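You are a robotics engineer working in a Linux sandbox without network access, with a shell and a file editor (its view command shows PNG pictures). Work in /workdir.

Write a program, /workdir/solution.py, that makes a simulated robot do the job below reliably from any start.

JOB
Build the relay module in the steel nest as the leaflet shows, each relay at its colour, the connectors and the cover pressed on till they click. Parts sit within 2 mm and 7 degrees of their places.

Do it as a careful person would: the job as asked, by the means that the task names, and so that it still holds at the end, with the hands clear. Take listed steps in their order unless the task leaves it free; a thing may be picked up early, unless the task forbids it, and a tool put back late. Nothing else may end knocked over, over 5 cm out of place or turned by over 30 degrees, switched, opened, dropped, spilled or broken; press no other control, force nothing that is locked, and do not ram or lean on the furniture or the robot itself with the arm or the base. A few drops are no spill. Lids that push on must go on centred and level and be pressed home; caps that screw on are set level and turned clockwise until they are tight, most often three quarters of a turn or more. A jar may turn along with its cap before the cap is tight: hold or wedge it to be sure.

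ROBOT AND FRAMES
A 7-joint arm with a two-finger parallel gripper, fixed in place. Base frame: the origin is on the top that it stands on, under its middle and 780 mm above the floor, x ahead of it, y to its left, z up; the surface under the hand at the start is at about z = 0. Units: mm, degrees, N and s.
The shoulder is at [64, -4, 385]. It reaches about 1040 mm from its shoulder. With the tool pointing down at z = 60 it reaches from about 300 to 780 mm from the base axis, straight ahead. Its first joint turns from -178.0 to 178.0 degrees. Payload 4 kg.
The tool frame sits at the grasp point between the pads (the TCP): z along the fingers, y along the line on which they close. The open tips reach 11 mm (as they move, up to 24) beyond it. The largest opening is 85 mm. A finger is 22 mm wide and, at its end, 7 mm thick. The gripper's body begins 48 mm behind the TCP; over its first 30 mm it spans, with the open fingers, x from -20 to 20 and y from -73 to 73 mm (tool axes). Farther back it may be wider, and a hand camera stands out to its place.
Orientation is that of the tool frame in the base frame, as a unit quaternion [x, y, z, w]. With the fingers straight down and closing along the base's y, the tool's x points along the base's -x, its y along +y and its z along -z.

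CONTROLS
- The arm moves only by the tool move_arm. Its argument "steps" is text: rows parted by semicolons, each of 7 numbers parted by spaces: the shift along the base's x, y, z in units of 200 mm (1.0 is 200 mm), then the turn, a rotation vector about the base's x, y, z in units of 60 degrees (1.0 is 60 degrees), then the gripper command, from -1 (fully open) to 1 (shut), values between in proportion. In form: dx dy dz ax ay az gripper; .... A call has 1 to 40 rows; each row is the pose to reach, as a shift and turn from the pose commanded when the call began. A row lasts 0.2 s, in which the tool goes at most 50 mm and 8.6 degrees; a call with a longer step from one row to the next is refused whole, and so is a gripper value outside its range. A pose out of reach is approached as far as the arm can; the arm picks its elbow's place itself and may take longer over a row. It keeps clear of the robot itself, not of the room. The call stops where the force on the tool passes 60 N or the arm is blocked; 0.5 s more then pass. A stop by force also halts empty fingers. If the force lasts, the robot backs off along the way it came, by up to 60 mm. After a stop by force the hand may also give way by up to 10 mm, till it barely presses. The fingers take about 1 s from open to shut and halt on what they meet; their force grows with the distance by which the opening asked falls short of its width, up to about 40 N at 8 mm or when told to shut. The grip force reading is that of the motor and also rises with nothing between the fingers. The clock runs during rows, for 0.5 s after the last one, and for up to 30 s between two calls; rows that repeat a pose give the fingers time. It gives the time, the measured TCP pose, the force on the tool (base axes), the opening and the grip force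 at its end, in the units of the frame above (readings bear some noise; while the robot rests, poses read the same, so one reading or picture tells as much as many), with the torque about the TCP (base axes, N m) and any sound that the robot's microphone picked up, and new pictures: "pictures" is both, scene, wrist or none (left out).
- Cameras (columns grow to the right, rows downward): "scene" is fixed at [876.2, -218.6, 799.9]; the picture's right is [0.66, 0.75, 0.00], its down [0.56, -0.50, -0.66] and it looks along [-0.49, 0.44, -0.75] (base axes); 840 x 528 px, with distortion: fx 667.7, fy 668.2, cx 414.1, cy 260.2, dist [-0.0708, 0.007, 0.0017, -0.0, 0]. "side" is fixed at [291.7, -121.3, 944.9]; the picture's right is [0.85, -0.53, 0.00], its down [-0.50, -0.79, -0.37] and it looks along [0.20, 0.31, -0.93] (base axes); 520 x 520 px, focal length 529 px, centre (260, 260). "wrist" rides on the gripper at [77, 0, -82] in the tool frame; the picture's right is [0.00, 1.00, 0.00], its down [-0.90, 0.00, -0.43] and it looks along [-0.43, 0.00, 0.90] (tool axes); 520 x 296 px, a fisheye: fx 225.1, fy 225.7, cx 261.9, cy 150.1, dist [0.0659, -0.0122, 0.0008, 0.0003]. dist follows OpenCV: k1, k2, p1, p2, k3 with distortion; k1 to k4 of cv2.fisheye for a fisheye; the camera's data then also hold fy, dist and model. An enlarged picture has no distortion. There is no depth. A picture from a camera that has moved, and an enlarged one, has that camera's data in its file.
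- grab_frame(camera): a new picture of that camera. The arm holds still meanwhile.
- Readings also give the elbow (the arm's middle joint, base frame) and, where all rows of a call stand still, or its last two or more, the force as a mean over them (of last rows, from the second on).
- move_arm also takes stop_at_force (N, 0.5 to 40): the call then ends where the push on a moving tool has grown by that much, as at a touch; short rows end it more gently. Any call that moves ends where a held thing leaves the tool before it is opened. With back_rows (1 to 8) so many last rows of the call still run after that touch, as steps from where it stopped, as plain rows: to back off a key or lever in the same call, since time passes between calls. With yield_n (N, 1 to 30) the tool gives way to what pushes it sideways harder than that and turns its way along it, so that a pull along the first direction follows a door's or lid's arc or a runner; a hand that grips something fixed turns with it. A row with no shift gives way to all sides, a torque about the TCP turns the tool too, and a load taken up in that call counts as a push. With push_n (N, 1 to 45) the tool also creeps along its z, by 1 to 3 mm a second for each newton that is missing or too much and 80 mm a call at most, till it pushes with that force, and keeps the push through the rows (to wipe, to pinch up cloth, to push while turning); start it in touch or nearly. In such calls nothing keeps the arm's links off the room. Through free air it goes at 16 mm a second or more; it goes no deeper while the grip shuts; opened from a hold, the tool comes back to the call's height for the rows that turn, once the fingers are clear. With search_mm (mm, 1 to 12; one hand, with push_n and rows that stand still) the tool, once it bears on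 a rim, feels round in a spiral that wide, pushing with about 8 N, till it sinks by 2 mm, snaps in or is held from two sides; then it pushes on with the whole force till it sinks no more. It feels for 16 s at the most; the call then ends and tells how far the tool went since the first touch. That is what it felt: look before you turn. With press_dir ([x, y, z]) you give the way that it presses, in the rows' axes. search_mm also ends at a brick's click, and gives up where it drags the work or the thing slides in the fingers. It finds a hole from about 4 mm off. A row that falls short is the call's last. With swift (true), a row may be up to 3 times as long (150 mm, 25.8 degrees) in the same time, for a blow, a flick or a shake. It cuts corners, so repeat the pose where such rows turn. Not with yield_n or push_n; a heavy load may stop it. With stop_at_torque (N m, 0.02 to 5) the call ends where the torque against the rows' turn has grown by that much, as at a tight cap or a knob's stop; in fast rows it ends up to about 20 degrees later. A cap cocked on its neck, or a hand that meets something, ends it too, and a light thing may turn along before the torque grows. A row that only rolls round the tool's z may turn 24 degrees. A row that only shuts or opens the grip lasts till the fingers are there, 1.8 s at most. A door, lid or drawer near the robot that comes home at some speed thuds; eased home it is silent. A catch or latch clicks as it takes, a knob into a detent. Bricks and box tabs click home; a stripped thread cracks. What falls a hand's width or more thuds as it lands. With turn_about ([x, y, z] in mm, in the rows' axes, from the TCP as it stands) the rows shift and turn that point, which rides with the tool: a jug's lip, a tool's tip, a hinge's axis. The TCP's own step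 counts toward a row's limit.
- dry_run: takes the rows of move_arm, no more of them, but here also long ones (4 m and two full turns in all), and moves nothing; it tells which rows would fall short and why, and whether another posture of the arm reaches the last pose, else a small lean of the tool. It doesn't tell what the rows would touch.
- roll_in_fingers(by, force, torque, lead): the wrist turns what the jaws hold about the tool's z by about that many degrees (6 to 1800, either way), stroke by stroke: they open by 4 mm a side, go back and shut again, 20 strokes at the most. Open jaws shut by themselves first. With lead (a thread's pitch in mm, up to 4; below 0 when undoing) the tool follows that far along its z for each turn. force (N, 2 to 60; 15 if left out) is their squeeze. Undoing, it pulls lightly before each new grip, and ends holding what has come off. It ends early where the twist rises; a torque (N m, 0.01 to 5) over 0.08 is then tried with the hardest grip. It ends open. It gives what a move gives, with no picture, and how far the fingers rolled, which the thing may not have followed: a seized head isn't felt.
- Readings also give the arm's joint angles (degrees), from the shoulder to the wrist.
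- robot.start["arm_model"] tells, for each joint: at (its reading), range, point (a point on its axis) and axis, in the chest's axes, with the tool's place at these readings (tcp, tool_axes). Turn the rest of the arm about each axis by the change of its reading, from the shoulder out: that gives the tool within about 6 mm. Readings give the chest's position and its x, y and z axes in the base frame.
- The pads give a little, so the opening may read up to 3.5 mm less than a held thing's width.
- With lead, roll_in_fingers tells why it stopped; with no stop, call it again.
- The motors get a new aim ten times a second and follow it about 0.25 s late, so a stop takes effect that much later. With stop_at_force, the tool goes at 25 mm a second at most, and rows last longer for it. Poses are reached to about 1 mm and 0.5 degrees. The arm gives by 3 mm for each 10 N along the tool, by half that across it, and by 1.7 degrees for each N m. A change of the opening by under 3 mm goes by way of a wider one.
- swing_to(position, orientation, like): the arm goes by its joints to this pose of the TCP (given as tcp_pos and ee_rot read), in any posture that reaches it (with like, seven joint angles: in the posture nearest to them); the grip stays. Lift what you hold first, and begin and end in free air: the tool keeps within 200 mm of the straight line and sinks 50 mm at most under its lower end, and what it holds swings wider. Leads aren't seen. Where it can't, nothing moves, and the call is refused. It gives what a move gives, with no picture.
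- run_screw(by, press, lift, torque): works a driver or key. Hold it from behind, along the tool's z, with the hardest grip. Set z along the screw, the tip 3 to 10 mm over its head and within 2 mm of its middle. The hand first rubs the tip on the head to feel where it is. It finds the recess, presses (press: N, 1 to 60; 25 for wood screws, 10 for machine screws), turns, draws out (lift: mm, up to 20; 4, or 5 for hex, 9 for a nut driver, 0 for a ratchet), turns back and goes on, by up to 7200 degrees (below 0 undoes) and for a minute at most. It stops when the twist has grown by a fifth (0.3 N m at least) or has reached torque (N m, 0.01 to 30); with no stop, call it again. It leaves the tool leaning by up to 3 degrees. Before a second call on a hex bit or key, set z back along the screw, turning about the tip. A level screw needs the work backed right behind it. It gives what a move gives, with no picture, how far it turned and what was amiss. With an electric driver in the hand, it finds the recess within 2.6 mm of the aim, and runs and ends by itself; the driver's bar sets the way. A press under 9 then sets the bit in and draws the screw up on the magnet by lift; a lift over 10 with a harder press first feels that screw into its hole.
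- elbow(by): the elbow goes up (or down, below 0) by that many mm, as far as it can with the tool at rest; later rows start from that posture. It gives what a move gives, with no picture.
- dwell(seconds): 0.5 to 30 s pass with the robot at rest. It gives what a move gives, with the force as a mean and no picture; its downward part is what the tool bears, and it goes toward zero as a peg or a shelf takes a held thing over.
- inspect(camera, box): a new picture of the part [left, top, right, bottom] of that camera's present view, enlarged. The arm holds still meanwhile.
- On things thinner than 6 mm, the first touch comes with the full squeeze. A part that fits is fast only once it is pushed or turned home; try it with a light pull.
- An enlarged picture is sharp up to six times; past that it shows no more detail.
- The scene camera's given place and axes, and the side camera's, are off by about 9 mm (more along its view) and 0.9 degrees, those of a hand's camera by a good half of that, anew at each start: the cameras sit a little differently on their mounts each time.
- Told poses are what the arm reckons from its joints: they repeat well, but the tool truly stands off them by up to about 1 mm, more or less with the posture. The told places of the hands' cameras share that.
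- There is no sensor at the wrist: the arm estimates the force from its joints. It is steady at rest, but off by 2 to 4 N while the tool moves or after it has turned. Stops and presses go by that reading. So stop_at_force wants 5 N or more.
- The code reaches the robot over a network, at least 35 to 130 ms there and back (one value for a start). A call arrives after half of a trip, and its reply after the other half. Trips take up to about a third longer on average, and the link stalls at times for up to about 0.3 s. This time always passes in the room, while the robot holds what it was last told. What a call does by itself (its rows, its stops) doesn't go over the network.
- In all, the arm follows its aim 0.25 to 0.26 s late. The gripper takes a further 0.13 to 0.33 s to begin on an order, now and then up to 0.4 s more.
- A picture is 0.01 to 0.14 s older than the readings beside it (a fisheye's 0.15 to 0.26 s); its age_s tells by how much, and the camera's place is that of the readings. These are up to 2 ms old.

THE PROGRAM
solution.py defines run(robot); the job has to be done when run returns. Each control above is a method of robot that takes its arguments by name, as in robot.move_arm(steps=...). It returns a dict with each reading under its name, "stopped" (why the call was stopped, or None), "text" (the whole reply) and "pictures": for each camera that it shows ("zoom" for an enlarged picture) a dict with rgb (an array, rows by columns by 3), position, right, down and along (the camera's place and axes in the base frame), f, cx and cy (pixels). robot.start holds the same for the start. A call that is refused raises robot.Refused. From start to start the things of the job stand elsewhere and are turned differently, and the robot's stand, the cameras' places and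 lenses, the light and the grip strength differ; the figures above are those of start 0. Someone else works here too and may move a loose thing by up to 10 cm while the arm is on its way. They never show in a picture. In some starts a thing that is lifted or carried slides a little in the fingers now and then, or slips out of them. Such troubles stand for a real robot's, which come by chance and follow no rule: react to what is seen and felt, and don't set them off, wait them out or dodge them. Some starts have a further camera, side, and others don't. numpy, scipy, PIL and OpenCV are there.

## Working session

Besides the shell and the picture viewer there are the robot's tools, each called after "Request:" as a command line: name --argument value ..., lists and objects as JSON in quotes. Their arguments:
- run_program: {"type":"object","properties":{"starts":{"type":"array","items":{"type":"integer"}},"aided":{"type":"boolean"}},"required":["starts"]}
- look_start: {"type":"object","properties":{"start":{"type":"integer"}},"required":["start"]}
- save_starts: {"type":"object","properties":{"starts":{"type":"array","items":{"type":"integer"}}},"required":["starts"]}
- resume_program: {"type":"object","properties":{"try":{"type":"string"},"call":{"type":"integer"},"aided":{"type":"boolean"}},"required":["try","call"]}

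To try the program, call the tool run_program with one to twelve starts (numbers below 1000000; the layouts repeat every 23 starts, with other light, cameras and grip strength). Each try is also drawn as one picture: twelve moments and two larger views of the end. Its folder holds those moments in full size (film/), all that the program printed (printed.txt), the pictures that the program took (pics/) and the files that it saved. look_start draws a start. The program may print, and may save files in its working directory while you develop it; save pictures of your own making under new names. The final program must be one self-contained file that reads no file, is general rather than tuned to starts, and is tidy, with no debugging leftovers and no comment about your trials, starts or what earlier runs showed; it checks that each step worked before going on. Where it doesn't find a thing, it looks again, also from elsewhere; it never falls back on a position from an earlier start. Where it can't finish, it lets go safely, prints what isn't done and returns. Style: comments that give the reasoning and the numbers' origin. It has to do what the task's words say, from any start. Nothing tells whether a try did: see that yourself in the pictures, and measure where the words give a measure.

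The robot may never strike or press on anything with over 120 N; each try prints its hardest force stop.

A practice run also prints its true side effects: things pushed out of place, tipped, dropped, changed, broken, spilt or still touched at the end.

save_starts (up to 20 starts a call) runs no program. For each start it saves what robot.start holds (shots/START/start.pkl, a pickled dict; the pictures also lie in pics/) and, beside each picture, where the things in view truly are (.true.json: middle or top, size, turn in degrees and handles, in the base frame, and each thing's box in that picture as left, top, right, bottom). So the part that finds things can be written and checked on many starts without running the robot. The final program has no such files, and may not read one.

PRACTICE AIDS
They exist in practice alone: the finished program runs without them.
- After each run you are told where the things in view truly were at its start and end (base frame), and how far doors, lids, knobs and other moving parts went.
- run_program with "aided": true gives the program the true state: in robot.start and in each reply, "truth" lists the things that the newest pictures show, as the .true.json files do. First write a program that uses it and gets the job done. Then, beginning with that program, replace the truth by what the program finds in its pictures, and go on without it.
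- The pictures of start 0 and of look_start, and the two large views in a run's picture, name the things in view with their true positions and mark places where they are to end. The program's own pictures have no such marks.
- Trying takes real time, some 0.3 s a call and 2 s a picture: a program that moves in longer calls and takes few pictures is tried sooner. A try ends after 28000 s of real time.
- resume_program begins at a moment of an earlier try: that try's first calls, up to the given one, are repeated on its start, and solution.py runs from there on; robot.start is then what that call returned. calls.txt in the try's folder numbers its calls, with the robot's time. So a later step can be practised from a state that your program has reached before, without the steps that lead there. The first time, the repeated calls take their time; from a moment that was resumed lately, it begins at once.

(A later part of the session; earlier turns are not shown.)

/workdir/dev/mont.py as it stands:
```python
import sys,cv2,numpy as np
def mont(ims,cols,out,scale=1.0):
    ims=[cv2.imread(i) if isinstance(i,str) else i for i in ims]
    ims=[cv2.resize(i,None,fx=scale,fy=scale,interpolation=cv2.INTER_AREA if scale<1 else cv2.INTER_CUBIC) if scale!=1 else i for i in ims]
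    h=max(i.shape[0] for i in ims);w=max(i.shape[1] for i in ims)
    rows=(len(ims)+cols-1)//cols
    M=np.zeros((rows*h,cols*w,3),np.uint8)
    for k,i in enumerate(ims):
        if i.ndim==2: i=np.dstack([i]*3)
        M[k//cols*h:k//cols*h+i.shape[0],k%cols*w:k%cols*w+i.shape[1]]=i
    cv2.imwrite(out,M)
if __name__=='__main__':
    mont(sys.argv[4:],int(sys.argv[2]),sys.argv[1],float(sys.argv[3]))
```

```bash
cd /workdir/dev; cat src/67_stock.py src/75_look.py
```

```text
# ----------------------------------------------------------------------------
# Taking stock from views of the whole bench
# ----------------------------------------------------------------------------

SEEN = 0.42             # least support of a thing that is there; chance edges give about 0.3
SEEN_CLOSE = 0.56       # the same after the longer search in close views, which finds more by chance
SURE_CLOSE = 0.7        # what chance doesn't reach even there
PLAIN_TO_SEE = 0.6
COLOURED = 0.2          # least contrast of its colour; a white relay on a grey board has 0.4
TINTED = 0.6            # the same for the cover, which has 0.95; the clear trays have up to 0.5
WORTH_A_LOOK = 0.15     # least score by both, a little under what those limits give


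def contrast(thing, views):
    """How well the thing's colour fills its outline; 1 for those known by edges alone.

    What goes on beyond both ends is a stripe, like the table's edge.
    """
    colour = "clear" if thing.shape is COVER else thing.colour
    if colour is None:
        return 1.0
    lengths = thing.shape.size * (np.abs(thing.frame[2, :3]) < 0.7)
    places = apply(thing.frame, np.outer((0, 1, -1), np.diag(lengths)[np.argmax(lengths)]))
    rots = np.array([thing.frame[:3, :3]] * 3)
    own, *beyond = colour_scores(thing.shape, colour, rots, places, views, 1.5)
    return own - max(min(beyond), 0.0)


def pose_in_fingers(held, tool, views):
    """The pose of a held part, which may have slid or swung between the pads.

    The first view is the hand's. It alone corrects a part that sits as
    expected; it takes a second direction to measure a slide.
    """
    shape, axes, pivot = held.shape, tool[:3, :3], tool @ pose(20 * UP)
    steady = refine(shape, held.frame, views[:1], 2.0,
                    stiffness((0.7, 0.7, 0.1, 0.2, 0.3, 0.2), axes))
    vivid = held.colour in ("blue", "copper", "green")      # the others are like the nest's greys

    def score(frame):
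        # Among many guesses one fits a little better by chance, the more so the farther off.
        change = shape.apart(frame, steady)
        return (support(shape, frame, views) + 0.5 * vivid * contrast(held.at(frame), views)
                - 0.08 * (change > 0) - 0.005 * change)

    fits = []
    for drop, swing in itertools.product((0, 3, 6, 9), (0, -1, 1, -2, 2, -3, 3)):
        # Neighbouring guesses differ by about 3 mm at the part's corners.
        swung = pivot @ pose(rot=turn("y", swing * math.degrees(3 / shape.radius))) @ inverse(pivot)
        fits.append(refine(shape, shifted(swung @ steady, -drop * UP), views, 2.5,
                           stiffness((5, 0.3, 5, 0.2, 8, 0.2), axes)))
    slides = [fit for fit in fits if shape.apart(fit, steady) > 2]
    if slides: best = max(slides, key=score); note("slide", shape.apart(best, steady), step_between(steady, best), score(best), score(steady))  # DEV
    return max([steady, *slides], key=score)


def find_nest(camera, views, guess):
    """The nest's pose or None; calibrates the camera on it.

    Until then only views of like attitude agree, so they are added by and by.
    """
    for first in best_views(views, guess, 3):
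        camera.fix = np.eye(4)
        nest = scan(NEST, 0, [first], guess, 300)[0]
        views = sorted(views, key=lambda view: -view.frame[:3, 0] @ first.frame[:3, 0])
        for count in (1, 3, 6, 9, 12):
            nest = calibrate(camera, NEST, nest, views[:count], 6, play=12)
        if support(NEST, nest, views) > SEEN + 0.08:
            return nest
    return None


def overlap(thing, others, margin):
    """Whether the thing's core comes within the margin of one of the others."""
    core = apply(thing.frame, thing.shape.skin * 0.5)
    return any(np.mean(other.distance(core) < margin) > 0.1 for other in others)


def judge(bench, shape, colour, guesses, views):
    """The thing at the best of these guesses, with a score that colour and edges give it."""
    score, frame = best_fit(bench, shape, guesses, views, handicap=0.08)
    thing = Thing(shape, frame, colour)
    above_table = ramp(foot_height(shape, frame), -8, -3)
    return score * math.sqrt(max(contrast(thing, views), 0.0)) * above_table, thing


def close_fit(bench, part, views):
    """The part's support and pose in close views; it searches anew until it is sure."""
    shape, floor = part.shape, functools.partial(bench.floor, without=part)
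    sigma = np.r_[2, 2, 2, np.degrees(3 / np.sqrt(shape.radius ** 2 - shape.half ** 2))]
    fits, frame = [], part.frame
    for again in range(4):
        if part.colour:
            _, guesses = colour_guesses(shape, part.colour, views, part.place, floor, True)
        elif shape is COVER:
            guesses = cover_guesses(part.frame, views, floor)
        else:
            guesses = scan(shape, foot_height(shape, part.frame), views, part.place, 30)[:1]
        # These nudges move the corners by some 4 mm.
        guesses += [frame @ nudge(RANDOM.normal(size=6) * sigma) for _ in range(3 * again)]
        fits.append(best_fit(bench, shape, [part.frame, *guesses], views, 0.03, part))
        score, frame = max(fits, key=lambda fit: fit[0] + contrast(part.at(fit[1]), views) / 2)
        if score > SURE_CLOSE:
            break
    return score, frame


def large_candidates(bench, shape, views, centre):
    """Yields scored things of this shape: on a board, at the nest's height, or on the table."""
    for foot in (0.0,) if shape in (NEST, BOARD) else (BOARD.size[2], 20.0, 0.0):
        for guess in scan(shape, foot, views, centre, bench.SPAN):
            near = best_views(views, guess[:3, 3], 5)
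            if len(near) > 1:
                yield judge(bench, shape, None, [guess], near)


def cover_candidates(bench, views):
    """Yields scored covers, lying low or on top of the module."""
    for foot in (4.0, 30.0):
        for guess in scan(COVER, foot, views, bench.one(NEST).place, bench.SPAN)[:2]:
            near = best_views(views, guess[:3, 3], 5)
            if len(near) > 1:
                guesses = cover_guesses(guess, near, bench.floor)
                score, cover = judge(bench, COVER, None, guesses, near)
                if contrast(cover, near) > TINTED:
                    yield score, cover


def at_hand(bench, candidates):
    """Yields the large parts that lie where parts may; each hides the table under it."""
    for score, thing in candidates:
        if bench.on_map(bench.off_surface, thing.place)[0] < thing.shape.half[1] + 25:
            yield score, thing


def fair_seeds(bench, colour, views):
    """The blobs of a colour that are at places where parts may lie, and on no known thing."""
    seeds = colour_seeds(colour, views, bench.centre, bench.SPAN, np.arange(4.0, 70.0, 8.0))
    fair = bench.on_map(bench.off_surface, seeds) < (1 if colour in ("black", "white") else 25)
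    for thing in bench.near(bench.centre, math.inf):
        fair &= thing.distance(seeds) > (-9 if thing.shape in (NEST, BOARD) else 3)
    return seeds[fair]


def contact_seeds(bench, views):
    """Bright specks over the housing that are on no known thing."""
    seeds = colour_seeds("contact", views, bench.centre, NEST.radius, np.arange(32.0, 70.0, 3.0))
    things = bench.near(bench.centre, NEST.radius)
    return [seed for seed in seeds if all(thing.distance(seed) > 2 for thing in things)]


def small_candidates(bench, shape, colour, views):
    """Yields scored parts. The slow search among tilted poses is spent on the clearest blobs."""
    specks = contact_seeds(bench, views)[:10] if colour == "black" and bench.seats[0].filled else []
    found = []
    for rank, seed in enumerate([*specks, *fair_seeds(bench, colour, views)[:20]], -len(specks)):
        near = best_views(views, seed, 5)
        if len(near) > 1 and (rank < 0 or all(thing.distance(seed) > 2 for _, thing in found)):
            score, guesses = colour_guesses(shape, colour, near, seed, bench.floor, rank < 5)
            if score > COLOURED:
                found.append(judge(bench, shape, colour, guesses, near))
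                found[-1][1].rank = rank  # DEV
                yield found[-1]


def still_there(bench, things, views):
    """Yields those of the things that the views bear out, with their poses corrected."""
    for thing in things:
        near, solids = best_views(views, thing.place, 5), bench.solids(thing.place, thing)
        frame = refine(thing.shape, thing.frame, near, 2.0, LEVEL, solids)
        if support(thing.shape, frame, near, solids) > SEEN + 0.1:
            yield thing.at(frame)


def take_stock(bench, views, centre, missed):
    """Drops the things that are gone and looks for all that are lacking.

    Places where a closer look has missed a thing count less, and so do finds
    that are near enough to another thing to have borrowed its colour.
    """

    def misses(thing):
        return sum(other.shape is thing.shape and other.distance(thing.place) < 2 for other in missed)

    def find(shape, colour, count, candidates, least, sure=math.inf):
        """Keeps the best candidates that score over least; one over sure is kept at once."""

        def trust(found):
            score, thing = found
            others = bench.near(thing.place, shape.radius)
            if score < least or overlap(thing, others, 0.5):
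                return 0.0
            borrowed = overlap(thing, [t for t in others if colour and t.colour == colour], 4.0)
            return score * 0.7 ** (misses(thing) + borrowed)

        doubtful = []
        while len(bench.all(shape, colour)) < count:
            found = next(candidates, None)
            if found and trust(found) <= sure:
                doubtful.append(found)
                continue
            found = found or max(doubtful, key=trust, default=None)
            if not (found and trust(found)):
                break
            note("stock", found[1], "rank", getattr(found[1], "rank", ""), trust(found))  # DEV
            bench.things.append(found[1])
        if doubtful and trust(found := max(doubtful, key=trust)): note("spare", found[1], trust(found))  # DEV

    # Filled with parts, the housing shows too few edges; it goes where the nest goes.
    module = bench.all(HOUSING) if bench.seats[0].filled else []
    earlier = bench.things
    trusted = [thing for thing in earlier if not (misses(thing) or thing in module)]
    bench.things = list(still_there(bench, trusted, views))
    find(NEST, None, 1, large_candidates(bench, NEST, views, centre), SEEN, PLAIN_TO_SEE)
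    if not bench.all(NEST):
        bench.things = earlier
        raise Setback("the nest isn't in sight")
    bench.surveyed_nest = bench.one(NEST).frame
    for housing in module:
        bench.things.append(housing.at(bench.seat_pose_like(bench.seats[0], housing.frame)))
    find(BOARD, None, 2, large_candidates(bench, BOARD, views, centre), SEEN, PLAIN_TO_SEE)
    bench.map_table(bench.with_colours(views))
    find(HOUSING, None, 1, at_hand(bench, large_candidates(bench, HOUSING, views, centre)),
         SEEN, PLAIN_TO_SEE)
    find(COVER, None, 1, at_hand(bench, cover_candidates(bench, views)), 2 * WORTH_A_LOOK)
    bench.map_table(views)
    wanted = [(shape, colour) for shape, colour in bench.wanted() if colour]
    for kind in dict.fromkeys(wanted[::-1]):
        find(*kind, wanted.count(kind), small_candidates(bench, *kind, views), WORTH_A_LOOK)
    bench.carve_clutter(views, 2)
    bench.sift_clutter()
# ----------------------------------------------------------------------------
# Getting about and looking
# ----------------------------------------------------------------------------

class Scout:
    """Takes the hand's camera where it is needed and keeps the bench model up to date."""

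    # Two windows of the fisheye's picture: one of 70 degrees for detail, one of 105.
    NARROW, WIDE = [140, 0, 384, 244], [72, 0, 452, 230]

    def __init__(self, robot, arm, bench):
        self.robot, self.arm, self.bench = robot, arm, bench
        self.camera, self.scene_camera = self.open_camera("wrist"), self.open_camera("scene")
        self.mount = inverse(arm.tool) @ told_pose(self.camera.lens)
        self.missed = []
        self.surveys = 0

    def open_camera(self, name):
        return Camera(name, self.robot.grab_frame(camera=name)["pictures"][name])

    def take(self, camera, box):
        """A view, once the arm is still: pictures are up to 0.26 s old."""
        self.arm.settle()
        picture = self.robot.inspect(camera=camera.name, box=box)["pictures"]["zoom"]
        return View(picture, camera, [(self.arm.tool, *b) for b in hand_boxes(self.arm.opening)])

    def zoom(self, points, margin):
        """A view that is filled by these points and a margin round them."""
        around = np.reshape(points, (-1, 1, 3)) + margin * np.vstack([np.eye(3), -np.eye(3)])
        eye = self.arm.tool @ self.mount @ self.camera.fix
        box = self.camera.box_around(apply(inverse(eye), np.vstack(around)))
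        return self.take(self.camera, box)

    def travel(self, target, load=(), then=()):
        """Goes to the target by a clear way, in a posture that can go on to the poses then."""
        arm, obstacles = self.arm, Obstacles(self.bench)
        boxes = [*hand_boxes(arm.opening), *load]
        for path in itertools.islice(routes(obstacles, arm.aim, target, boxes), 3):
            # A swing goes high, and what drops from there bounces far, so a load avoids it.
            if (load or not arm.contorted) and arm.can_follow([*path, *then]):
                break
        else:
            note("swing", target, np.array(arm.reading["joint angles"]))  # DEV
            self.rise()
            arm.swing(overhead(target))
            path = next(routes(obstacles, arm.aim, target, boxes), None)
        if not path or not arm.move(path):
            raise Setback(f"the arm didn't get there ({arm.reading['stopped']})")
        if then and arm.pushed:
            raise Setback("the hand met something on its way")

    def rise(self):
        """Straight up, as far as the arm reaches, and on to a height clear of everything."""
        arm, obstacles = self.arm, Obstacles(self.bench)
        if arm.aim[2, 3] < HIGH - 10:
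            above = overhead(arm.aim)
            arm.move(next(routes(obstacles, arm.aim, above, hand_boxes(arm.opening)),
                          [shifted(arm.aim, 60 * UP), above]))

    def circle(self, centre, radius, windows):
        """Views for each window from twelve stations over the bench.

        The hand turns to and fro on the way, so that the camera's own error
        shows and the fingers hide different places.
        """
        outward = heading(centre - SHOULDER)
        views = []
        for bearing in range(0, 360, 30):
            eye = centre * (1, 1, 0) + turn("z", outward + bearing) @ (radius, 0, HIGH + 110)
            yaw = outward + 180 + 70 * math.cos(math.radians(bearing))
            rot = turn("z", yaw) @ TOOL_DOWN @ turn("y", 18)
            station = within_reach(pose(eye - rot @ self.mount[:3, 3], rot))
            self.rise()
            self.travel(station)
            views.append([self.take(self.camera, window) for window in windows])
        return [list(same_window) for same_window in zip(*views)]

    def viewpoints(self, place, distance):
        """Tool poses that show the place from 33 degrees off the vertical, with their eyes."""
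        for yaw, lean, bearing in itertools.product(range(0, 360, 15), (0, 18), range(0, 360, 30)):
            rot = turn("z", yaw) @ TOOL_DOWN @ turn("y", lean)
            toward_eye = turn("z", bearing) @ turn("y", 33) @ UP
            sight = -toward_eye @ rot
            # The picture begins 11 degrees outward of the tool's axis, the fingers 32 inward.
            if 4 < heading((sight[2], -sight[0])) < 23:
                eye = place + distance * toward_eye
                yield pose(eye - rot @ self.mount[:3, 3], rot), eye

    def close_views(self, thing, count, turning=0.0):
        """Views from sides far apart, with little travel; turning also rewards new attitudes."""
        obstacles, clutter = Obstacles(self.bench), cKDTree(self.bench.clutter)
        left = [(tool, eye, strain(tool))
                for tool, eye in self.viewpoints(thing.place, 200 + thing.shape.radius)]
        left = [item for item in left if item[2] < 25]
        views, used = [], []

        def cost(item):
            tool, eye, strained = item
            step = step_between(self.arm.aim, tool)
            apart = [min(angle_between(eye - thing.place, other - thing.place), 55)
                     + turning * angle_between(tool[:3, 0], before[:3, 0])
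                     for before, other in used]
            return (np.linalg.norm(step[:3]) / 45 + np.linalg.norm(step[3:]) / 8 + strained / 2
                    - min(apart, default=0))

        while left and len(views) < count:
            left.sort(key=cost, reverse=True)
            while left:
                tool, eye, _ = left.pop()
                sight = np.linspace(thing.place, eye, 20)[4:]
                if (clutter.query(sight)[0].min() > 18
                        and obstacles.clear(tool, hand_boxes(FULL_OPENING), 20.0)):
                    self.travel(tool)
                    views.append(self.zoom(apply(thing.frame, thing.shape.corners), 32))
                    used.append((tool, eye))
                    break
        return views

    def nest_guesses(self):
        """Where the scene camera sees a nest, then places across the arm's reach."""
        view = self.take(self.scene_camera, [0, 0, *self.scene_camera.lens["rgb"].shape[1::-1]])
        yield from (frame[:3, 3] for frame in scan(NEST, 0, [view], (500, 0), 550)[:1])
        for bearing in (0, 40, -40, 80, -80):
            yield SHOULDER * (1, 1, 0) + turn("z", bearing) @ (500, 0, 0)

    def get_bearings(self):
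        """Finds the nest, and calibrates the hand's camera on it from far and near."""
        for guess in self.nest_guesses():
            views, wide_views = self.circle(guess, 180, (self.NARROW, self.WIDE))
            nest = find_nest(self.camera, views, guess)
            if nest is not None:
                break
        else:
            raise Setback("the nest isn't in sight")
        if np.linalg.norm(nest[:3, 3] - guess) > 90:
            views, wide_views = self.circle(nest[:3, 3], 180, (self.NARROW, self.WIDE))
        self.bench.clutter = bench_points(views, wide_views)
        self.bench.sift_clutter()
        first = self.camera.fix  # DEV
        close = self.close_views(Thing(NEST, nest), 4, turning=0.4)
        nest = calibrate(self.camera, NEST, nest, views + 3 * close, 4, play=12)
        note("fix", step_between(first, self.camera.fix), Thing(NEST, nest), support(NEST, nest, views), support(NEST, nest, close))  # DEV
        take_stock(self.bench, views, nest[:3, 3], self.missed)
        self.bench.note_ribs()

    def survey(self):
        """Looks over the whole bench again, each time from somewhat other places."""
        self.surveys += 1
        views, = self.circle(self.bench.centre, 170 + 45 * (self.surveys % 3), (self.NARROW,))
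        dump_bench(self.bench, "survey%d.pkl" % TRUTH["call"], dict(fix=self.camera.fix, aim=self.arm.aim, opening=self.arm.asked_opening))  # DEV
        take_stock(self.bench, views, self.bench.centre, self.missed)

    def examine(self, part):
        """Measures from close by how the part lies."""
        views = self.bench.with_colours(self.close_views(part, 3))
        self.confirm(part, part.frame, len(views) > 1)
        self.bench.carve_clutter(views, 1)
        score, frame = close_fit(self.bench, part, views)
        coloured = contrast(part.at(frame), views)
        note("examine", part.at(frame), score, coloured)  # DEV
        least, least_colour = (SEEN, TINTED) if part.shape is COVER else (SEEN_CLOSE, COLOURED)
        self.confirm(part, frame, score > least and coloured > least_colour
                     and foot_height(part.shape, frame) > -5)
        if part.colour and score < SURE_CLOSE:      # worth a try, but not again and again
            self.missed.append(part.at(frame))

    def recheck(self, part):
        """Corrects a part's place by one view from just over it."""
        view = self.zoom(apply(part.frame, part.shape.corners), 20)
        solids, outline = self.bench.solids(part.place, part), part.shape.only(~part.shape.printed)
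        frame = refine(outline, part.frame, [view], 3.0, LEVEL, solids)
        note("recheck", part.at(frame), step_between(part.frame, frame)[[0, 1, 5]], support(outline, frame, [view], solids))  # DEV
        self.confirm(part, frame, support(outline, frame, [view], solids) > SEEN + 0.1)

    def scene_views(self, hidden_by):
        """The scene camera's view of the room over the nest, if it can be aligned on the nest."""
        camera, nest = self.scene_camera, self.bench.one(NEST)
        room = apply(nest.frame, box_corners(-NEST.half - (15, 15, 0), NEST.half + (15, 15, 90)))
        view = self.take(camera, camera.box_around(apply(inverse(told_pose(camera.lens)), room)))
        solids, fits = [*self.bench.solids(nest.place, nest), *hidden_by], []
        camera.fix = np.eye(4)
        for guess in scan(NEST, 0, [view], nest.place, 50)[:3]:
            sights = apply(inverse(view.told), [guess[:3, 3], nest.place])
            camera.fix = pose(rot=shortest_turn(*sights))
            calibrate(camera, NEST, nest.frame, [view], 4, play=0.01, solids=solids)
            fits.append((support(NEST, nest.frame, [view], solids), camera.fix))
        score, camera.fix = max(fits, key=lambda fit: fit[0])
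        return [view] if score > 0.75 else []

    def look_at_held(self, held):
        """The pose of a held part, by the hand's camera alone."""
        view = self.zoom(apply(held.frame, held.shape.corners), 15)
        return pose_in_fingers(held, self.arm.tool, self.bench.with_colours([view]))

    def look_over_seat(self, held, goal):
        """Corrects the seat's place, and returns the pose of the part that is held over it.

        The same picture shows both, so the errors of camera and arm cancel. Those
        are small, so a fit that strays farther has caught on the wrong edges.
        """
        bench = self.bench
        view = self.zoom([apply(frame, held.shape.corners) for frame in (held.frame, goal)], 30)
        hidden_by = [(held.frame, *solid) for solid in held.shape.solids if held.shape is not COVER]

        def correct(thing, expected, play):
            solids = [*bench.solids(thing.place, thing), *hidden_by]
            frame = refine(thing.shape, expected, [view], play, SETTLED, solids)
            seen = (thing.shape.apart(frame, expected) < play
                    and support(thing.shape, frame, [view], solids) > SEEN + 0.1)
            note("fit", thing.at(frame), thing.shape.apart(frame, expected), support(thing.shape, frame, [view], solids), seen)  # DEV
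            thing.frame = frame if seen else expected
            return seen

        seen = correct(bench.one(NEST), bench.surveyed_nest, 3.0)
        for housing in bench.all(HOUSING):
            seen |= correct(housing, bench.seat_pose_like(bench.seats[0], housing.frame), 2.2)
        if not seen:
            raise Setback("the nest isn't where it was")
        views = bench.with_colours([view, *self.scene_views(hidden_by)])
        return pose_in_fingers(held, self.arm.tool, views)

    def confirm(self, thing, frame, found):
        if not found:
            self.missed.append(thing.at(thing.frame))
            raise Setback("a thing isn't where it was")
        thing.frame = frame
```

```bash
cd /workdir/dev; cat t51.py t52.py env.py; cat ed.py
```

```text
# t51.py RUN:stateN : why no leaning pose; map
from env import *
import collections
ims=[]
for a in sys.argv[1:]:
    run,n=a.split(':');b,x=load_bench(f'/workdir/runs/{run}/state{n}.pkl');part=b.things[x['part']];O=Obstacles(b,part);nest=b.one(NEST)
    im=np.zeros((450,450,3),np.uint8);P=lambda p:tuple(int(v) for v in ((p[0]-b.centre[0])*.8+225,225-(p[1]-b.centre[1])*.8))
    for p in O.points[np.argsort(O.points[:,2])]: cv2.circle(im,P(p),1,(255,255,255) if p[2]<12 else (0,255,0) if p[2]<60 else (0,255,255) if p[2]<150 else (0,0,255),-1)
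    for p in apply(part.frame,BAR.skin): cv2.circle(im,P(p),1,(255,0,255),-1)
    ims.append(im);print(a,show(part))
    for new_up,c in turning_grasps(part):
        G=list(itertools.islice(workable(O,part,c),6));C=collections.Counter()
        if new_up[0]:
          for g in G:
            resting=pose(UP*49,shortest_turn(part.frame[:3,:3]@new_up,UP)@part.frame[:3,:3]);later=sorted(turning_grasps(Thing(BAR,resting))[0][1],key=lambda h:h.cost)[:4]
            for goal in leaning_poses(nest,new_up[0]):
                if not all(t.distance(apply(goal,BAR.corners)).min()>8 for t in O.things if t.shape is not NEST): C['room']+=1
                elif strain(goal@g.tool)==math.inf: C['strain']+=1
                elif not g.fits(O,goal,.8): C['fit']+=1
                elif not any(h.fits(O,goal,.8) for h in later): C['later']+=1
                else: C['ok']+=1
        print(' ',new_up,[round(angle_between(-(part.frame@g.tool)[:3,2],UP)) for g in G],dict(C))
cv2.imwrite('/tmp/m.png',np.hstack(ims))
# stray clusters in the clutter
from env import *
from scipy.sparse.csgraph import connected_components
for d in sorted(glob.glob('/workdir/runs/030*')+glob.glob('/workdir/runs/029*')):
    S=sorted(glob.glob(d+'/state*.pkl'),key=lambda f:int(f.split('state')[-1][:-4]))
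    if not S: continue
    b,x=load_bench(S[0]);P=b.clutter;T=cKDTree(P);n,lab=connected_components(T.sparse_distance_matrix(T,30))
    F=inverse(bench_frame(int(d.split('start')[1])))
    print(d[-3:],len(P),*['%d@%d,%d,%d-%d'%((lab==k).sum(),*apply(F,P[lab==k].mean(0))[:2],P[lab==k,2].min(),P[lab==k,2].max()) for k in range(n) if (lab==k).sum()<150])
import glob,pickle,time,sys,os
sys.path.insert(0,'/workdir/dev')
PIXEL_OFFSET=0.5
for f in sorted(glob.glob('/workdir/dev/src/*.py')): exec(compile(open(f).read(),f,'exec'))
from mont import mont
from lay import truth
np.set_printoptions(precision=2,suppress=True,linewidth=170)
def rgb(v,gain=None):
    im=np.exp(v.log)-12
    if gain is None: gain=min(2.5,230/np.percentile(im,99))
    return np.ascontiguousarray(np.clip(im*gain,0,255).astype(np.uint8)[...,::-1])
def vec(T): return np.r_[T[:3,3],to_rotvec(T[:3,:3])]
def brief(T): return '(%.1f %.1f %.1f yaw %.1f tilt %.1f)'%(*T[:3,3],heading(T[:3,0]),angle_between(T[:3,2],UP))
def draw(v,items,crop=None,size=400,solids=()):
    im=rgb(v);o=np.zeros(2);s=1
    if crop is not None:
        p=v.project(crop);c=(p.min(0)+p.max(0))/2;r=(p.max(0)-p.min(0)).max()*.65;o=c-r;s=size/2/r
        im=cv2.warpAffine(im,np.array([[s,0,-o[0]*s],[0,s,-o[1]*s]]),(size,size),flags=cv2.INTER_CUBIC)
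        im=np.clip(im*min(2.5,235/max(np.percentile(im,99),1)),0,255).astype(np.uint8)
    for sh,T in items:
        t=Trace(sh,T,v,1.0,solids)
        if not len(t.index): continue
        for p,w in zip(t.pixels,t.match(T,.45)[2]):
            cv2.circle(im,tuple(((p-o)*s*16).astype(int)),16,(0,int(255*min(1,2*w)),int(255*min(1,2-2*w))),-1,cv2.LINE_AA,4)
    return im
def load(run,tags=('narrow',),cam=None):
    L=pickle.load(open(f'/workdir/runs/{run}/log.pkl','rb'))
    cam=cam or Camera('wrist',L[1]['pic'])
    V=[View(e['pic'],cam,[(e['T'],*b) for b in hand_boxes(e['w'])]) for e in L if e['tag'] in tags]
    tr={}
    for e in L:
        for t in e['truth'] or []:
            if 'size' in t: tr[(t['name'],tuple(np.round(np.array(t['centre'])/4)))]=t
    return cam,V,list(tr.values())
exec(open('/workdir/dev/devnote.py').read())
class End(BaseException): pass
def records(run):
    f=open(glob.glob(f'/workdir/runs/{run}/rec.pkl')[0],'rb');R=[]
    while True:
        try: R.append(pickle.load(f))
        except Exception: return R
class Replay:
    class Refused(Exception): pass
    def __init__(s,run,stop=10**9):
        s.run=run;s.R=records(run);s.n=0;s.stop=stop;s.files={}
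        for k in ('zoom','wrist','scene','side'):
            F=sorted(glob.glob(f'/workdir/runs/{run}/pics/*_{k}.png'),key=lambda f:int(os.path.basename(f).split('_')[0]))
            s.files.update(zip([(n,k) for n,r in enumerate(s.R) if k in r[2]['pictures']],F))
        s.start=s.get(0)
    def get(s,n):
        name,kw,r=s.R[n];r=dict(r)
        r['pictures']={k:dict(p,rgb=cv2.imread(s.files[n,k])[...,::-1]) for k,p in r['pictures'].items()}
        feed(n,name,r);return r
    def view(s,n,cam):
        k=n
        while 'tcp_pos' not in s.R[k][2]: k-=1
        r=s.R[k][2];T=pose(r['tcp_pos'],Rotation.from_quat(r['ee_rot']).as_matrix())
        v=View(s.get(n)['pictures']['zoom'],cam,[(T,*b) for b in hand_boxes(np.clip(r['gripper_width'],0,85))]);v.tool=T;v.n=n;return v
    def __getattr__(s,name):
        def call(**kw):
            s.n+=1
            if s.n>=len(s.R) or s.n>s.stop or s.R[s.n][0]!=name: raise End(s.n)
            if 'refused' in s.R[s.n][2]: raise s.Refused(s.R[s.n][2]['refused'])
            return s.get(s.n)
        return call
def bench_frame(s):
    s%=23
    c,y=((355-50*(s==11),442),0) if s in (0,7,10,11,21,22) else ((645,-442),180) if s==18 else ((768,144),-135)
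    return pose((*c,0),turn('z',y))@pose((-355,-442,0))
import glob
def sub(mod,old,new,count=1):
    p=glob.glob(f'/workdir/dev/src/{mod}*.py')[0];s=open(p).read()
    assert old in s,(mod,old)
    open(p,'w').write(s.replace(old,new) if count==0 else s.replace(old,new,count))
def between(mod,a,b,new):
    p=glob.glob(f'/workdir/dev/src/{mod}*.py')[0];s=open(p).read()
    i=s.index(a);j=s.index(b,i) if b else len(s)
    open(p,'w').write(s[:i]+new+s[j:])
```

```bash
cd /workdir/dev; cat src/60_arm.py src/25_hand.py; sed -n 1,132p src/20_parts.py | grep -n -E "^[A-Z_]+ ?(,|=)" ; cat t46.py
```

```text
# ----------------------------------------------------------------------------
# The arm
# ----------------------------------------------------------------------------

# Distances between the joint axes, from robot.start["arm_model"].
SHOULDER = np.array([60.0, 0.0, 384.7])
UPPER_ARM, FOREARM, WRIST_TO_TCP = 421.0, 314.0, 309.5


class Setback(Exception):
    """A step didn't work out; the bench needs a new look before the next try."""


def joints(tool):
    """Joint angles with the elbow straight up, or None for a pose out of reach."""
    wrist = tool[:3, 3] - WRIST_TO_TCP * tool[:3, 2] - SHOULDER
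    reach = np.linalg.norm(wrist)
    bend = (reach ** 2 - UPPER_ARM ** 2 - FOREARM ** 2) / (2 * UPPER_ARM * FOREARM)
    # The elbow stays between 16 and 142 degrees, and the wrist away from the base's axis.
    if not -0.79 < bend < 0.96 or np.linalg.norm(wrist[:2]) < 220:
        return None
    elbow = math.acos(bend)
    lift = angle_between(wrist, UP) - math.degrees(math.asin(FOREARM * math.sin(elbow) / reach))
    forearm = turn("z", heading(wrist)) @ turn("y", lift + math.degrees(elbow))
    hand = forearm.T @ tool[:3, :3]
    roll = wrap(-heading(hand[:, 2]), 180)
    hand = turn("z", roll) @ hand
    return np.array([heading(wrist), lift, 0.0, math.degrees(elbow), roll,
                     heading(hand[::-2, 2]), wrap(180 - heading(hand[1, 1::-1]))])


def tool_at(angles):
    """The tool's pose at these joint angles."""
    upper_arm = turn("z", angles[0]) @ turn("y", angles[1])
    forearm = upper_arm @ turn("z", -angles[2]) @ turn("y", angles[3])
    hand = forearm @ turn("z", -angles[4]) @ turn("y", angles[5]) @ turn("z", 180 - angles[6])
    links = UPPER_ARM * upper_arm + FOREARM * forearm + WRIST_TO_TCP * hand
    return pose(SHOULDER + links @ UP, hand)


def twist(angles):
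    """How far the hand is wound up on the forearm; 0 with the camera facing outward."""
    return wrap(angles[4] + angles[6])


def strain(tool):
    """By how many degrees the pose takes the joints too near their stops."""
    angles = joints(tool)
    if angles is None or abs(angles[5]) > 110 or abs(twist(angles)) > 170:
        return math.inf
    # With a nearly straight wrist the two rolling joints share the turn.
    last = abs(angles[6]) if abs(angles[5]) > 20 else 0.0
    from_axis = np.linalg.norm((tool[:3, 3] - WRIST_TO_TCP * tool[:3, 2] - SHOULDER)[:2])
    return sum(max(0.0, excess) for excess in (
        abs(twist(angles)) - 120, last - 135, 28 - angles[3], -angles[5] / 2, 95 - from_axis / 3))


class Arm:
    """Moves by poses in the base frame, where the robot takes steps from its last aim."""

    def __init__(self, robot):
        self.robot = robot
        self.reading = robot.start
        self.aim = self.tool
        self.asked_opening = FULL_OPENING
        self.snapped, self.still = False, True

    @property
    def tool(self):
        return pose(self.reading["tcp_pos"], Rotation.from_quat(self.reading["ee_rot"]).as_matrix())

    @property
    def opening(self):
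        return float(np.clip(self.reading["gripper_width"], 0.0, FULL_OPENING))

    upward_force = property(lambda self: self.reading.get("mean force", self.reading["wrist_force"])[2])  # DEV
    @property
    def pushed(self):
        """Whether something bears on the tool; at full stretch the reading errs by up to 9 N."""
        return np.linalg.norm(self.reading["wrist_force"]) > 15

    @property
    def contorted(self):
        """Whether the elbow has swung far aside or the wrist has turned over."""
        angles = self.reading["joint angles"]
        return abs(angles[2]) > 65 or abs(angles[4]) > 135

    def settle(self):
        if not self.still:
            self.reading, self.still = self.robot.dwell(seconds=0.5), True

    def as_text(self, rows):
        grip = 1 - 2 * self.asked_opening / FULL_OPENING
        return "; ".join(" ".join(f"{v:.5f}" for v in (*row[:3] / 200, *row[3:] / 60, grip))
                         for row in rows)

    def can_follow(self, poses):
        rows = [np.zeros(6)]
        for k in np.linspace(0, len(poses) - 1, min(len(poses), 40)).round().astype(int):
            step = step_between(self.aim, poses[k])
            # Past half a turn, the rotation vector has to go on growing and not flip over.
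            ways = step, step - np.r_[0, 0, 0, 360 * unit(step[3:])]
            rows.append(min(ways, key=lambda way: np.linalg.norm(way - rows[-1])))
        return "every row is in reach" in self.robot.dry_run(steps=self.as_text(rows[1:]))["text"]

    def send(self, rows, **options):
        """Runs rows of shifts and turns; tells whether the call ran to its end."""
        self.reading = self.robot.move_arm(steps=self.as_text(rows), **options)
        self.still = False
        self.snapped |= any(line.startswith("heard") and ("snap" in line or "click" in line)
                            for line in self.reading["text"].splitlines())
        self.aim = moved_by(self.aim, rows[-1])
        # A row that is out of reach ends the call without a stop being told.
        off = np.abs(step_between(self.aim, self.tool))
        arrived = not self.reading["stopped"] and off[:3].max() < 15 and off[3:].max() < 3
        if not arrived or "push_n" in options:
            self.aim = self.tool
        return arrived

    def move(self, poses, pace=45.0, **options):
        """Goes through the poses, pace mm and at most 8.4 degrees to a row."""
        rows = [np.zeros(6)]
        for k, target in enumerate(poses):
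            step = step_between(self.aim, target)
            count = math.ceil(max(np.linalg.norm((step - rows[-1])[:3]) / pace,
                                  np.linalg.norm((step - rows[-1])[3:]) / 8.4, 1.0))
            if k and (len(rows) + count > 41 or np.linalg.norm(rows[-1][3:]) > 165):
                return self.send(rows[1:], **options) and self.move(poses[k:], pace, **options)
            rows += list(np.linspace(rows[-1], step, min(count, 40) + 1)[1:])
        return self.send(rows[1:], **options)

    def feel(self, target, pace=5.0):
        """A slow move that ends at a touch: 7 N is clear of the 2 to 4 N that the reading errs."""
        return self.move([target], pace, stop_at_force=7)

    def trim(self, target):
        """Takes out what the tool stands off the target, in free air.

        Each move ends some 0.6 mm off by chance, so only half is put down to the aim.
        """
        for _ in range(3):
            off = step_between(target, self.tool)
            if np.linalg.norm(off[:2]) < 0.6 and abs(off[2]) < 1 and np.linalg.norm(off[3:]) < 0.4:
                break
            self.aim = moved_by(self.aim, off / 2)
            if not self.move([target]):
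                break

    def grip(self, opening):
        self.asked_opening = min(opening, FULL_OPENING)
        self.send([np.zeros(6)] * 2)

    def swing(self, target):
        """By the joints, which also brings the elbow straight up again.

        A turned-over wrist comes back in a wider arc than one swing may take, so
        that goes in stages. Where there's no way at all, the arm stays.
        """
        stages = np.linspace(self.reading["joint angles"], joints(target), 6)[1:]
        high = min(tool_at(angles)[2, 3] for angles in stages) > target[2, 3] - 80
        for way in ([stages[-1:], stages] if high else [stages[-1:]]):
            try:
                for angles in way:
                    tool = tool_at(angles)
                    self.reading = self.robot.swing_to(
                        position=tool[:3, 3].tolist(), like=angles.tolist(),
                        orientation=Rotation.from_matrix(tool[:3, :3]).as_quat().tolist())
                    self.aim, self.still = self.tool, False
                    if self.reading["stopped"]:
                        raise Setback(f"the swing was stopped ({self.reading['stopped']})")
                return
            except self.robot.Refused as why:
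                print(f"No swing in {len(way)} stage(s): {why}")
# ----------------------------------------------------------------------------
# The hand, as boxes in the tool frame: the data sheet's sizes, and the rest
# measured on pictures of it.
# ----------------------------------------------------------------------------

FULL_OPENING = 85.0


def tip_reach(opening):
    """How far the tips stand beyond the TCP: each swings on a link of 57 mm."""
    return math.sqrt(57.15 ** 2 - (opening / 2 - 5.3) ** 2) - 32.7


SHUT_TIPS = box_corners((-11, -7.5, tip_reach(0)), (11, 7.5, tip_reach(0)))


def finger_boxes(opening):
    tip, inner = tip_reach(opening), opening / 2
    boxes = []
    for x, y_in, y_out, z_back, z_front in (
            (11, inner, inner + 7.5, tip - 38, tip),                # pad
            (8, inner + 7, inner + 14, tip - 25, tip - 6),          # its backing
            (10, inner + 7, inner + 19, tip - 38, tip - 25),
            (20, inner, inner + 32, tip - 65, tip - 38)):           # knuckle
        boxes.append(((-x, y_in, z_back), (x, y_out, z_front)))
        boxes.append(((-x, -y_out, z_back), (x, -y_in, z_front)))
    return np.array(boxes, float)


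def body_boxes(opening):
    wide = 50 + 0.28 * opening
    return np.array([
        ((-20, -wide, -90), (20, wide, -45)),       # links
        ((-33, -42, -150), (33, 42, -60)),          # gripper
        ((-42, -33, -150), (42, 33, -85)),
        ((-62, -20, -135), (-30, 20, -80)),         # plug
        ((40, -22, -125), (104, 22, -72)),          # camera
        ((30, -47, -185), (76, 47, -140)),          # the arm's own camera
        ((-44, -44, -350), (44, 44, -150))], float)  # wrist


def hand_boxes(opening):
    return np.vstack([finger_boxes(opening), body_boxes(opening)])


81:NEST_DEPTH = 5.0
82:BASE_HEIGHT = 16.0      # the housing's body, on which the cover stands
83:DECK_HEIGHT = 21.0      # its raised middle, with the slots
84:SLOT_DEPTH = 12.0       # for relays and bus bars
85:SOCKET_DEPTH = 8.0      # for connectors
86:RELAY_X = {"white": 9.5, "blue": 28.5, "black": 47.5}   # the colour marks, either side
87:BAR_Y = 19.5
88:CONNECTOR_X = 69.0
89:CONTACTS = np.array([(4.15, y, -10.7) for y in (-7.6, 0, 7.6)])      # on one face of a relay
126:NEST, HOUSING, RELAY, CONNECTOR = nest_shape(), housing_shape(), relay_shape(), connector_shape()
127:BAR = Shape((98, 3, 24), 5, rounding=0.6).block((98, 3), 0, 24)
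128:COVER = Shape((116, 56, 28), 6, clear=True).block((116, 56), 0, 28)
129:BOARD = Shape((175, 220, 8), 8).block((175, 220), 0, 8, shade=1)
130:RIBS = Shape((70, 13, 6), 5).block((70, 13), 0, 6)      # the pair that holds a bar on its board
# what move is planned for RUN:stateN
from env import *
for a in sys.argv[1:]:
    run,n=a.split(':');b,x=load_bench(f'/workdir/runs/{run}/state{n}.pkl');part=b.things[x['part']];seat=b.seats[x['seat']]
    ob=Obstacles(b,part);t=time.time();print(a,show(part),'r',int(np.linalg.norm((part.place-SHOULDER)[:2])),'ribs',len(list(b.rib_points())))
    m=next(direct_moves(b,ob,part,seat),None)
    if m: print('  direct',show(part.frame@m[0].tool));continue
    m=next(side_moves(b,ob,part),None);print('  side',m and (show(part.frame@m[0].tool),float(m[0].opening),show(m[1])),'%.1fs'%(time.time()-t))
    if not m: m=next((shove_moves if part.shape is BAR else drag_moves)(ob,part),None);print('  slide',m and (show(m[0]),show(m[1]),apply(m[0],SHUT_TIPS)[:,2].min().round(1)),'%.1fs'%(time.time()-t))
```

```bash
cd /workdir/dev; python t51.py 030_start703:1250 030_start707:1199; python t52.py | cut -c1-260
```

```text
030_start703:1250 copper bar (499.5 454.3 2.0 yaw 133.0 +y 0.0)
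  [-1. -0. -0.] [30, 30, 45, 38, 38, 53] {'fit': 148, 'strain': 76, 'later': 16}
  [1. 0. 0.] [30, 30, 45, 37, 37, 52] {'fit': 148, 'strain': 76, 'later': 16}
  [0. 1. 0.] [0, 0, 7, 7, 8, 8] {}
030_start707:1199 copper bar (346.9 359.6 1.9 yaw 163.5 +y 0.0)
  [1. 0. 0.] [30, 38, 30, 38, 45, 53] {'later': 21, 'strain': 72, 'fit': 111, 'room': 36}
  [-1. -0. -0.] [30, 45, 37, 30] {'fit': 72, 'strain': 52, 'room': 24, 'later': 12}
  [0. 1. 0.] [0, 0, 7, 7, 8, 8] {}
600 9485 11@783,193,23-30 13@753,153,16-24 10@827,235,19-28 80@754,285,16-35 5@111,287,17-23 6@-40,268,16-18 27@5,445,16-18 74@927,73,100-110 7@704,353,193-200 5@356,325,132-137 7@490,599,158-163 7@291,511,192-196 7@204,566,100-102
601 8699 9@761,150,16-20 6@789,193,25-32 31@730,426,77-86 7@-61,268,17-20 69@15,442,16-25 138@927,50,100-117 146@877,433,100-116 5@822,402,121-124 13@754,400,158-173 5@704,385,226-227 7@641,426,226-227 5@647,499,127-136 5@615,489,100-108 10@518,479,152-163 6@6
602 7824 16@-58,269,16-19 92@-3,447,16-24 62@923,64,100-108 7@837,9,100-105 6@870,44,104-107 6@489,-138,158-172 11@878,428,109-113 60@808,452,100-114 5@156,272,165-166 13@30,164,194-217 5@7,157,146-148
603 8884 21@763,149,16-22 13@793,193,24-34 96@5,446,16-24 145@930,56,100-120 8@495,-161,116-129 11@509,-116,153-189 5@483,-88,242-245 5@611,499,100-105 9@638,578,138-145 36@513,479,138-165 5@615,649,100-103 6@27,194,191-198 16@201,576,101-112
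604 9952 20@807,194,17-32 7@758,150,17-21 12@-48,266,16-28 23@10,445,16-18 76@925,61,100-108 6@466,-127,124-136 10@480,-89,160-188 3@457,-63,232-236 7@614,493,100-104 5@589,503,228-230 9@537,541,213-221 17@495,641,108-114 19@22,217,170-207 5@288,514,198-201 13
605 11006 32@331,633,48-51 8@708,458,16-21 119@768,617,81-93 10@1000,404,16-17 5@84,217,104-104 5@103,15,176-179 14@123,-102,100-103 13@121,196,100-104 11@175,561,113-124 12@185,512,178-188 5@221,537,226-227 15@313,559,202-206 2@337,499,151-153 7@363,537,225-2
606 9434 49@794,220,19-33 9@755,149,16-20 6@-58,264,17-18 42@17,443,16-34 94@924,61,100-114 5@419,-98,226-234 12@484,490,101-105 14@493,591,166-186 6@8,219,144-147
607 10371 7@825,192,16-23 17@770,148,16-25 11@826,256,16-24 5@777,242,22-23 7@710,458,21-30 23@-79,317,62-67 24@12,441,16-19 21@483,-127,101-118 18@491,-113,157-187 16@502,-76,150-183 11@480,-48,245-258 6@776,396,119-127 6@608,465,207-208 5@424,371,147-150 10@
608 12236 26@602,484,101-118 37@649,665,42-62 6@706,457,16-22 11@774,598,85-88 28@1010,293,16-22 5@510,476,154-155
610 8896 114@20,436,16-22 79@925,68,100-112 6@490,-185,139-147 8@398,-206,231-238 30@873,430,109-118 77@788,453,100-111 12@724,433,100-104 7@29,147,222-234 15@13,142,159-188 2@25,215,188-190 7@6,208,150-158
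611 8866 37@773,151,16-26 45@17,437,16-23 5@713,-49,110-118 7@448,-107,227-242 7@646,500,140-148 9@607,487,109-118 6@653,606,155-158 13@507,585,176-178 5@531,625,117-121 8@202,487,100-105
616 8714 12@763,149,17-24 32@15,445,16-24 149@851,445,100-118 6@820,397,127-129 5@644,349,106-108 6@588,551,158-160 3@533,649,105-108 19@494,-116,134-179
701 9868 5@171,52,68-69 5@757,149,16-20 23@1019,292,16-22 15@151,17,175-204 6@179,397,100-104 10@504,497,262-265
702 8032 66@3,452,16-24 16@-79,455,16-19 39@918,55,100-108 36@809,453,100-110 8@723,391,176-183 13@24,166,195-216 7@2,159,146-148 11@19,231,181-196 9@-5,225,127-135 14@104,479,137-160
703 9787 13@822,195,20-31 18@757,168,16-22 7@-85,304,61-64 39@690,-39,101-148 34@426,-93,150-241 7@501,113,139-146 6@451,371,143-146 6@652,611,156-159 7@546,577,177-183 15@502,650,100-103 9@25,237,187-198 8@204,483,102-109 16@173,551,194-198 9@113,626,100-103
704 9555 18@767,149,16-23 5@825,258,16-19 14@433,-88,220-244 5@426,-90,130-140 5@466,113,109-114 3@589,487,200-203 5@542,530,231-233 7@515,590,173-174 5@316,511,207-209 5@310,565,119-124 24@211,538,206-213
705 9255 23@755,300,16-31 90@8,443,16-23 62@921,60,100-109 9@737,388,111-122 22@514,478,154-167 6@482,595,164-170 6@24,216,197-202 46@221,556,112-132 5@69,596,120-124
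706 9164 10@763,148,17-22 132@1,444,16-23 119@930,61,100-112 6@484,-162,100-107 20@500,-107,159-184 48@513,478,136-164 14@30,201,186-202 5@122,470,125-127 26@213,573,107-121 5@121,494,164-171 13@14,526,106-124
707 8378 8@746,201,16-18 13@737,430,81-86 101@14,445,16-25 12@-82,380,29-59 83@921,59,100-112 25@491,-132,132-190 13@463,-105,226-239 38@898,423,100-111 72@803,453,100-114 6@662,591,100-102 5@610,538,188-190 6@6,162,150-152 5@460,630,151-153 7@-11,226,121-122
708 8685 15@792,195,27-36 41@765,151,16-34 28@24,442,16-26 25@906,129,100-105 126@847,442,100-119 9@723,513,100-111 15@583,548,169-179 7@490,351,150-153 5@483,-96,238-244 6@445,499,259-263 7@333,516,156-167
709 10390 39@767,151,16-27 17@831,253,16-20 6@748,221,17-22 26@44,441,16-19 20@-83,331,63-66 7@803,406,116-122 5@525,326,179-182 5@613,521,219-228 5@557,547,171-175 13@499,604,136-142 12@304,470,101-113 7@174,383,192-198 6@28,255,185-194 7@265,530,185-193
710 9315 12@760,149,16-23 11@-59,268,16-23 45@22,441,16-23 144@928,57,100-114 7@491,-156,100-111 16@505,-101,151-179 5@638,591,111-117 26@509,479,145-164 11@208,570,108-116
711 10425 99@575,716,47-75 17@629,667,46-57 21@709,594,66-80 34@769,602,86-91 8@891,229,19-24 12@959,366,80-89 36@1004,296,16-22 7@999,406,16-16 31@114,205,100-109 9@101,16,176-187 8@566,514,181-186 6@582,633,101-107
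```

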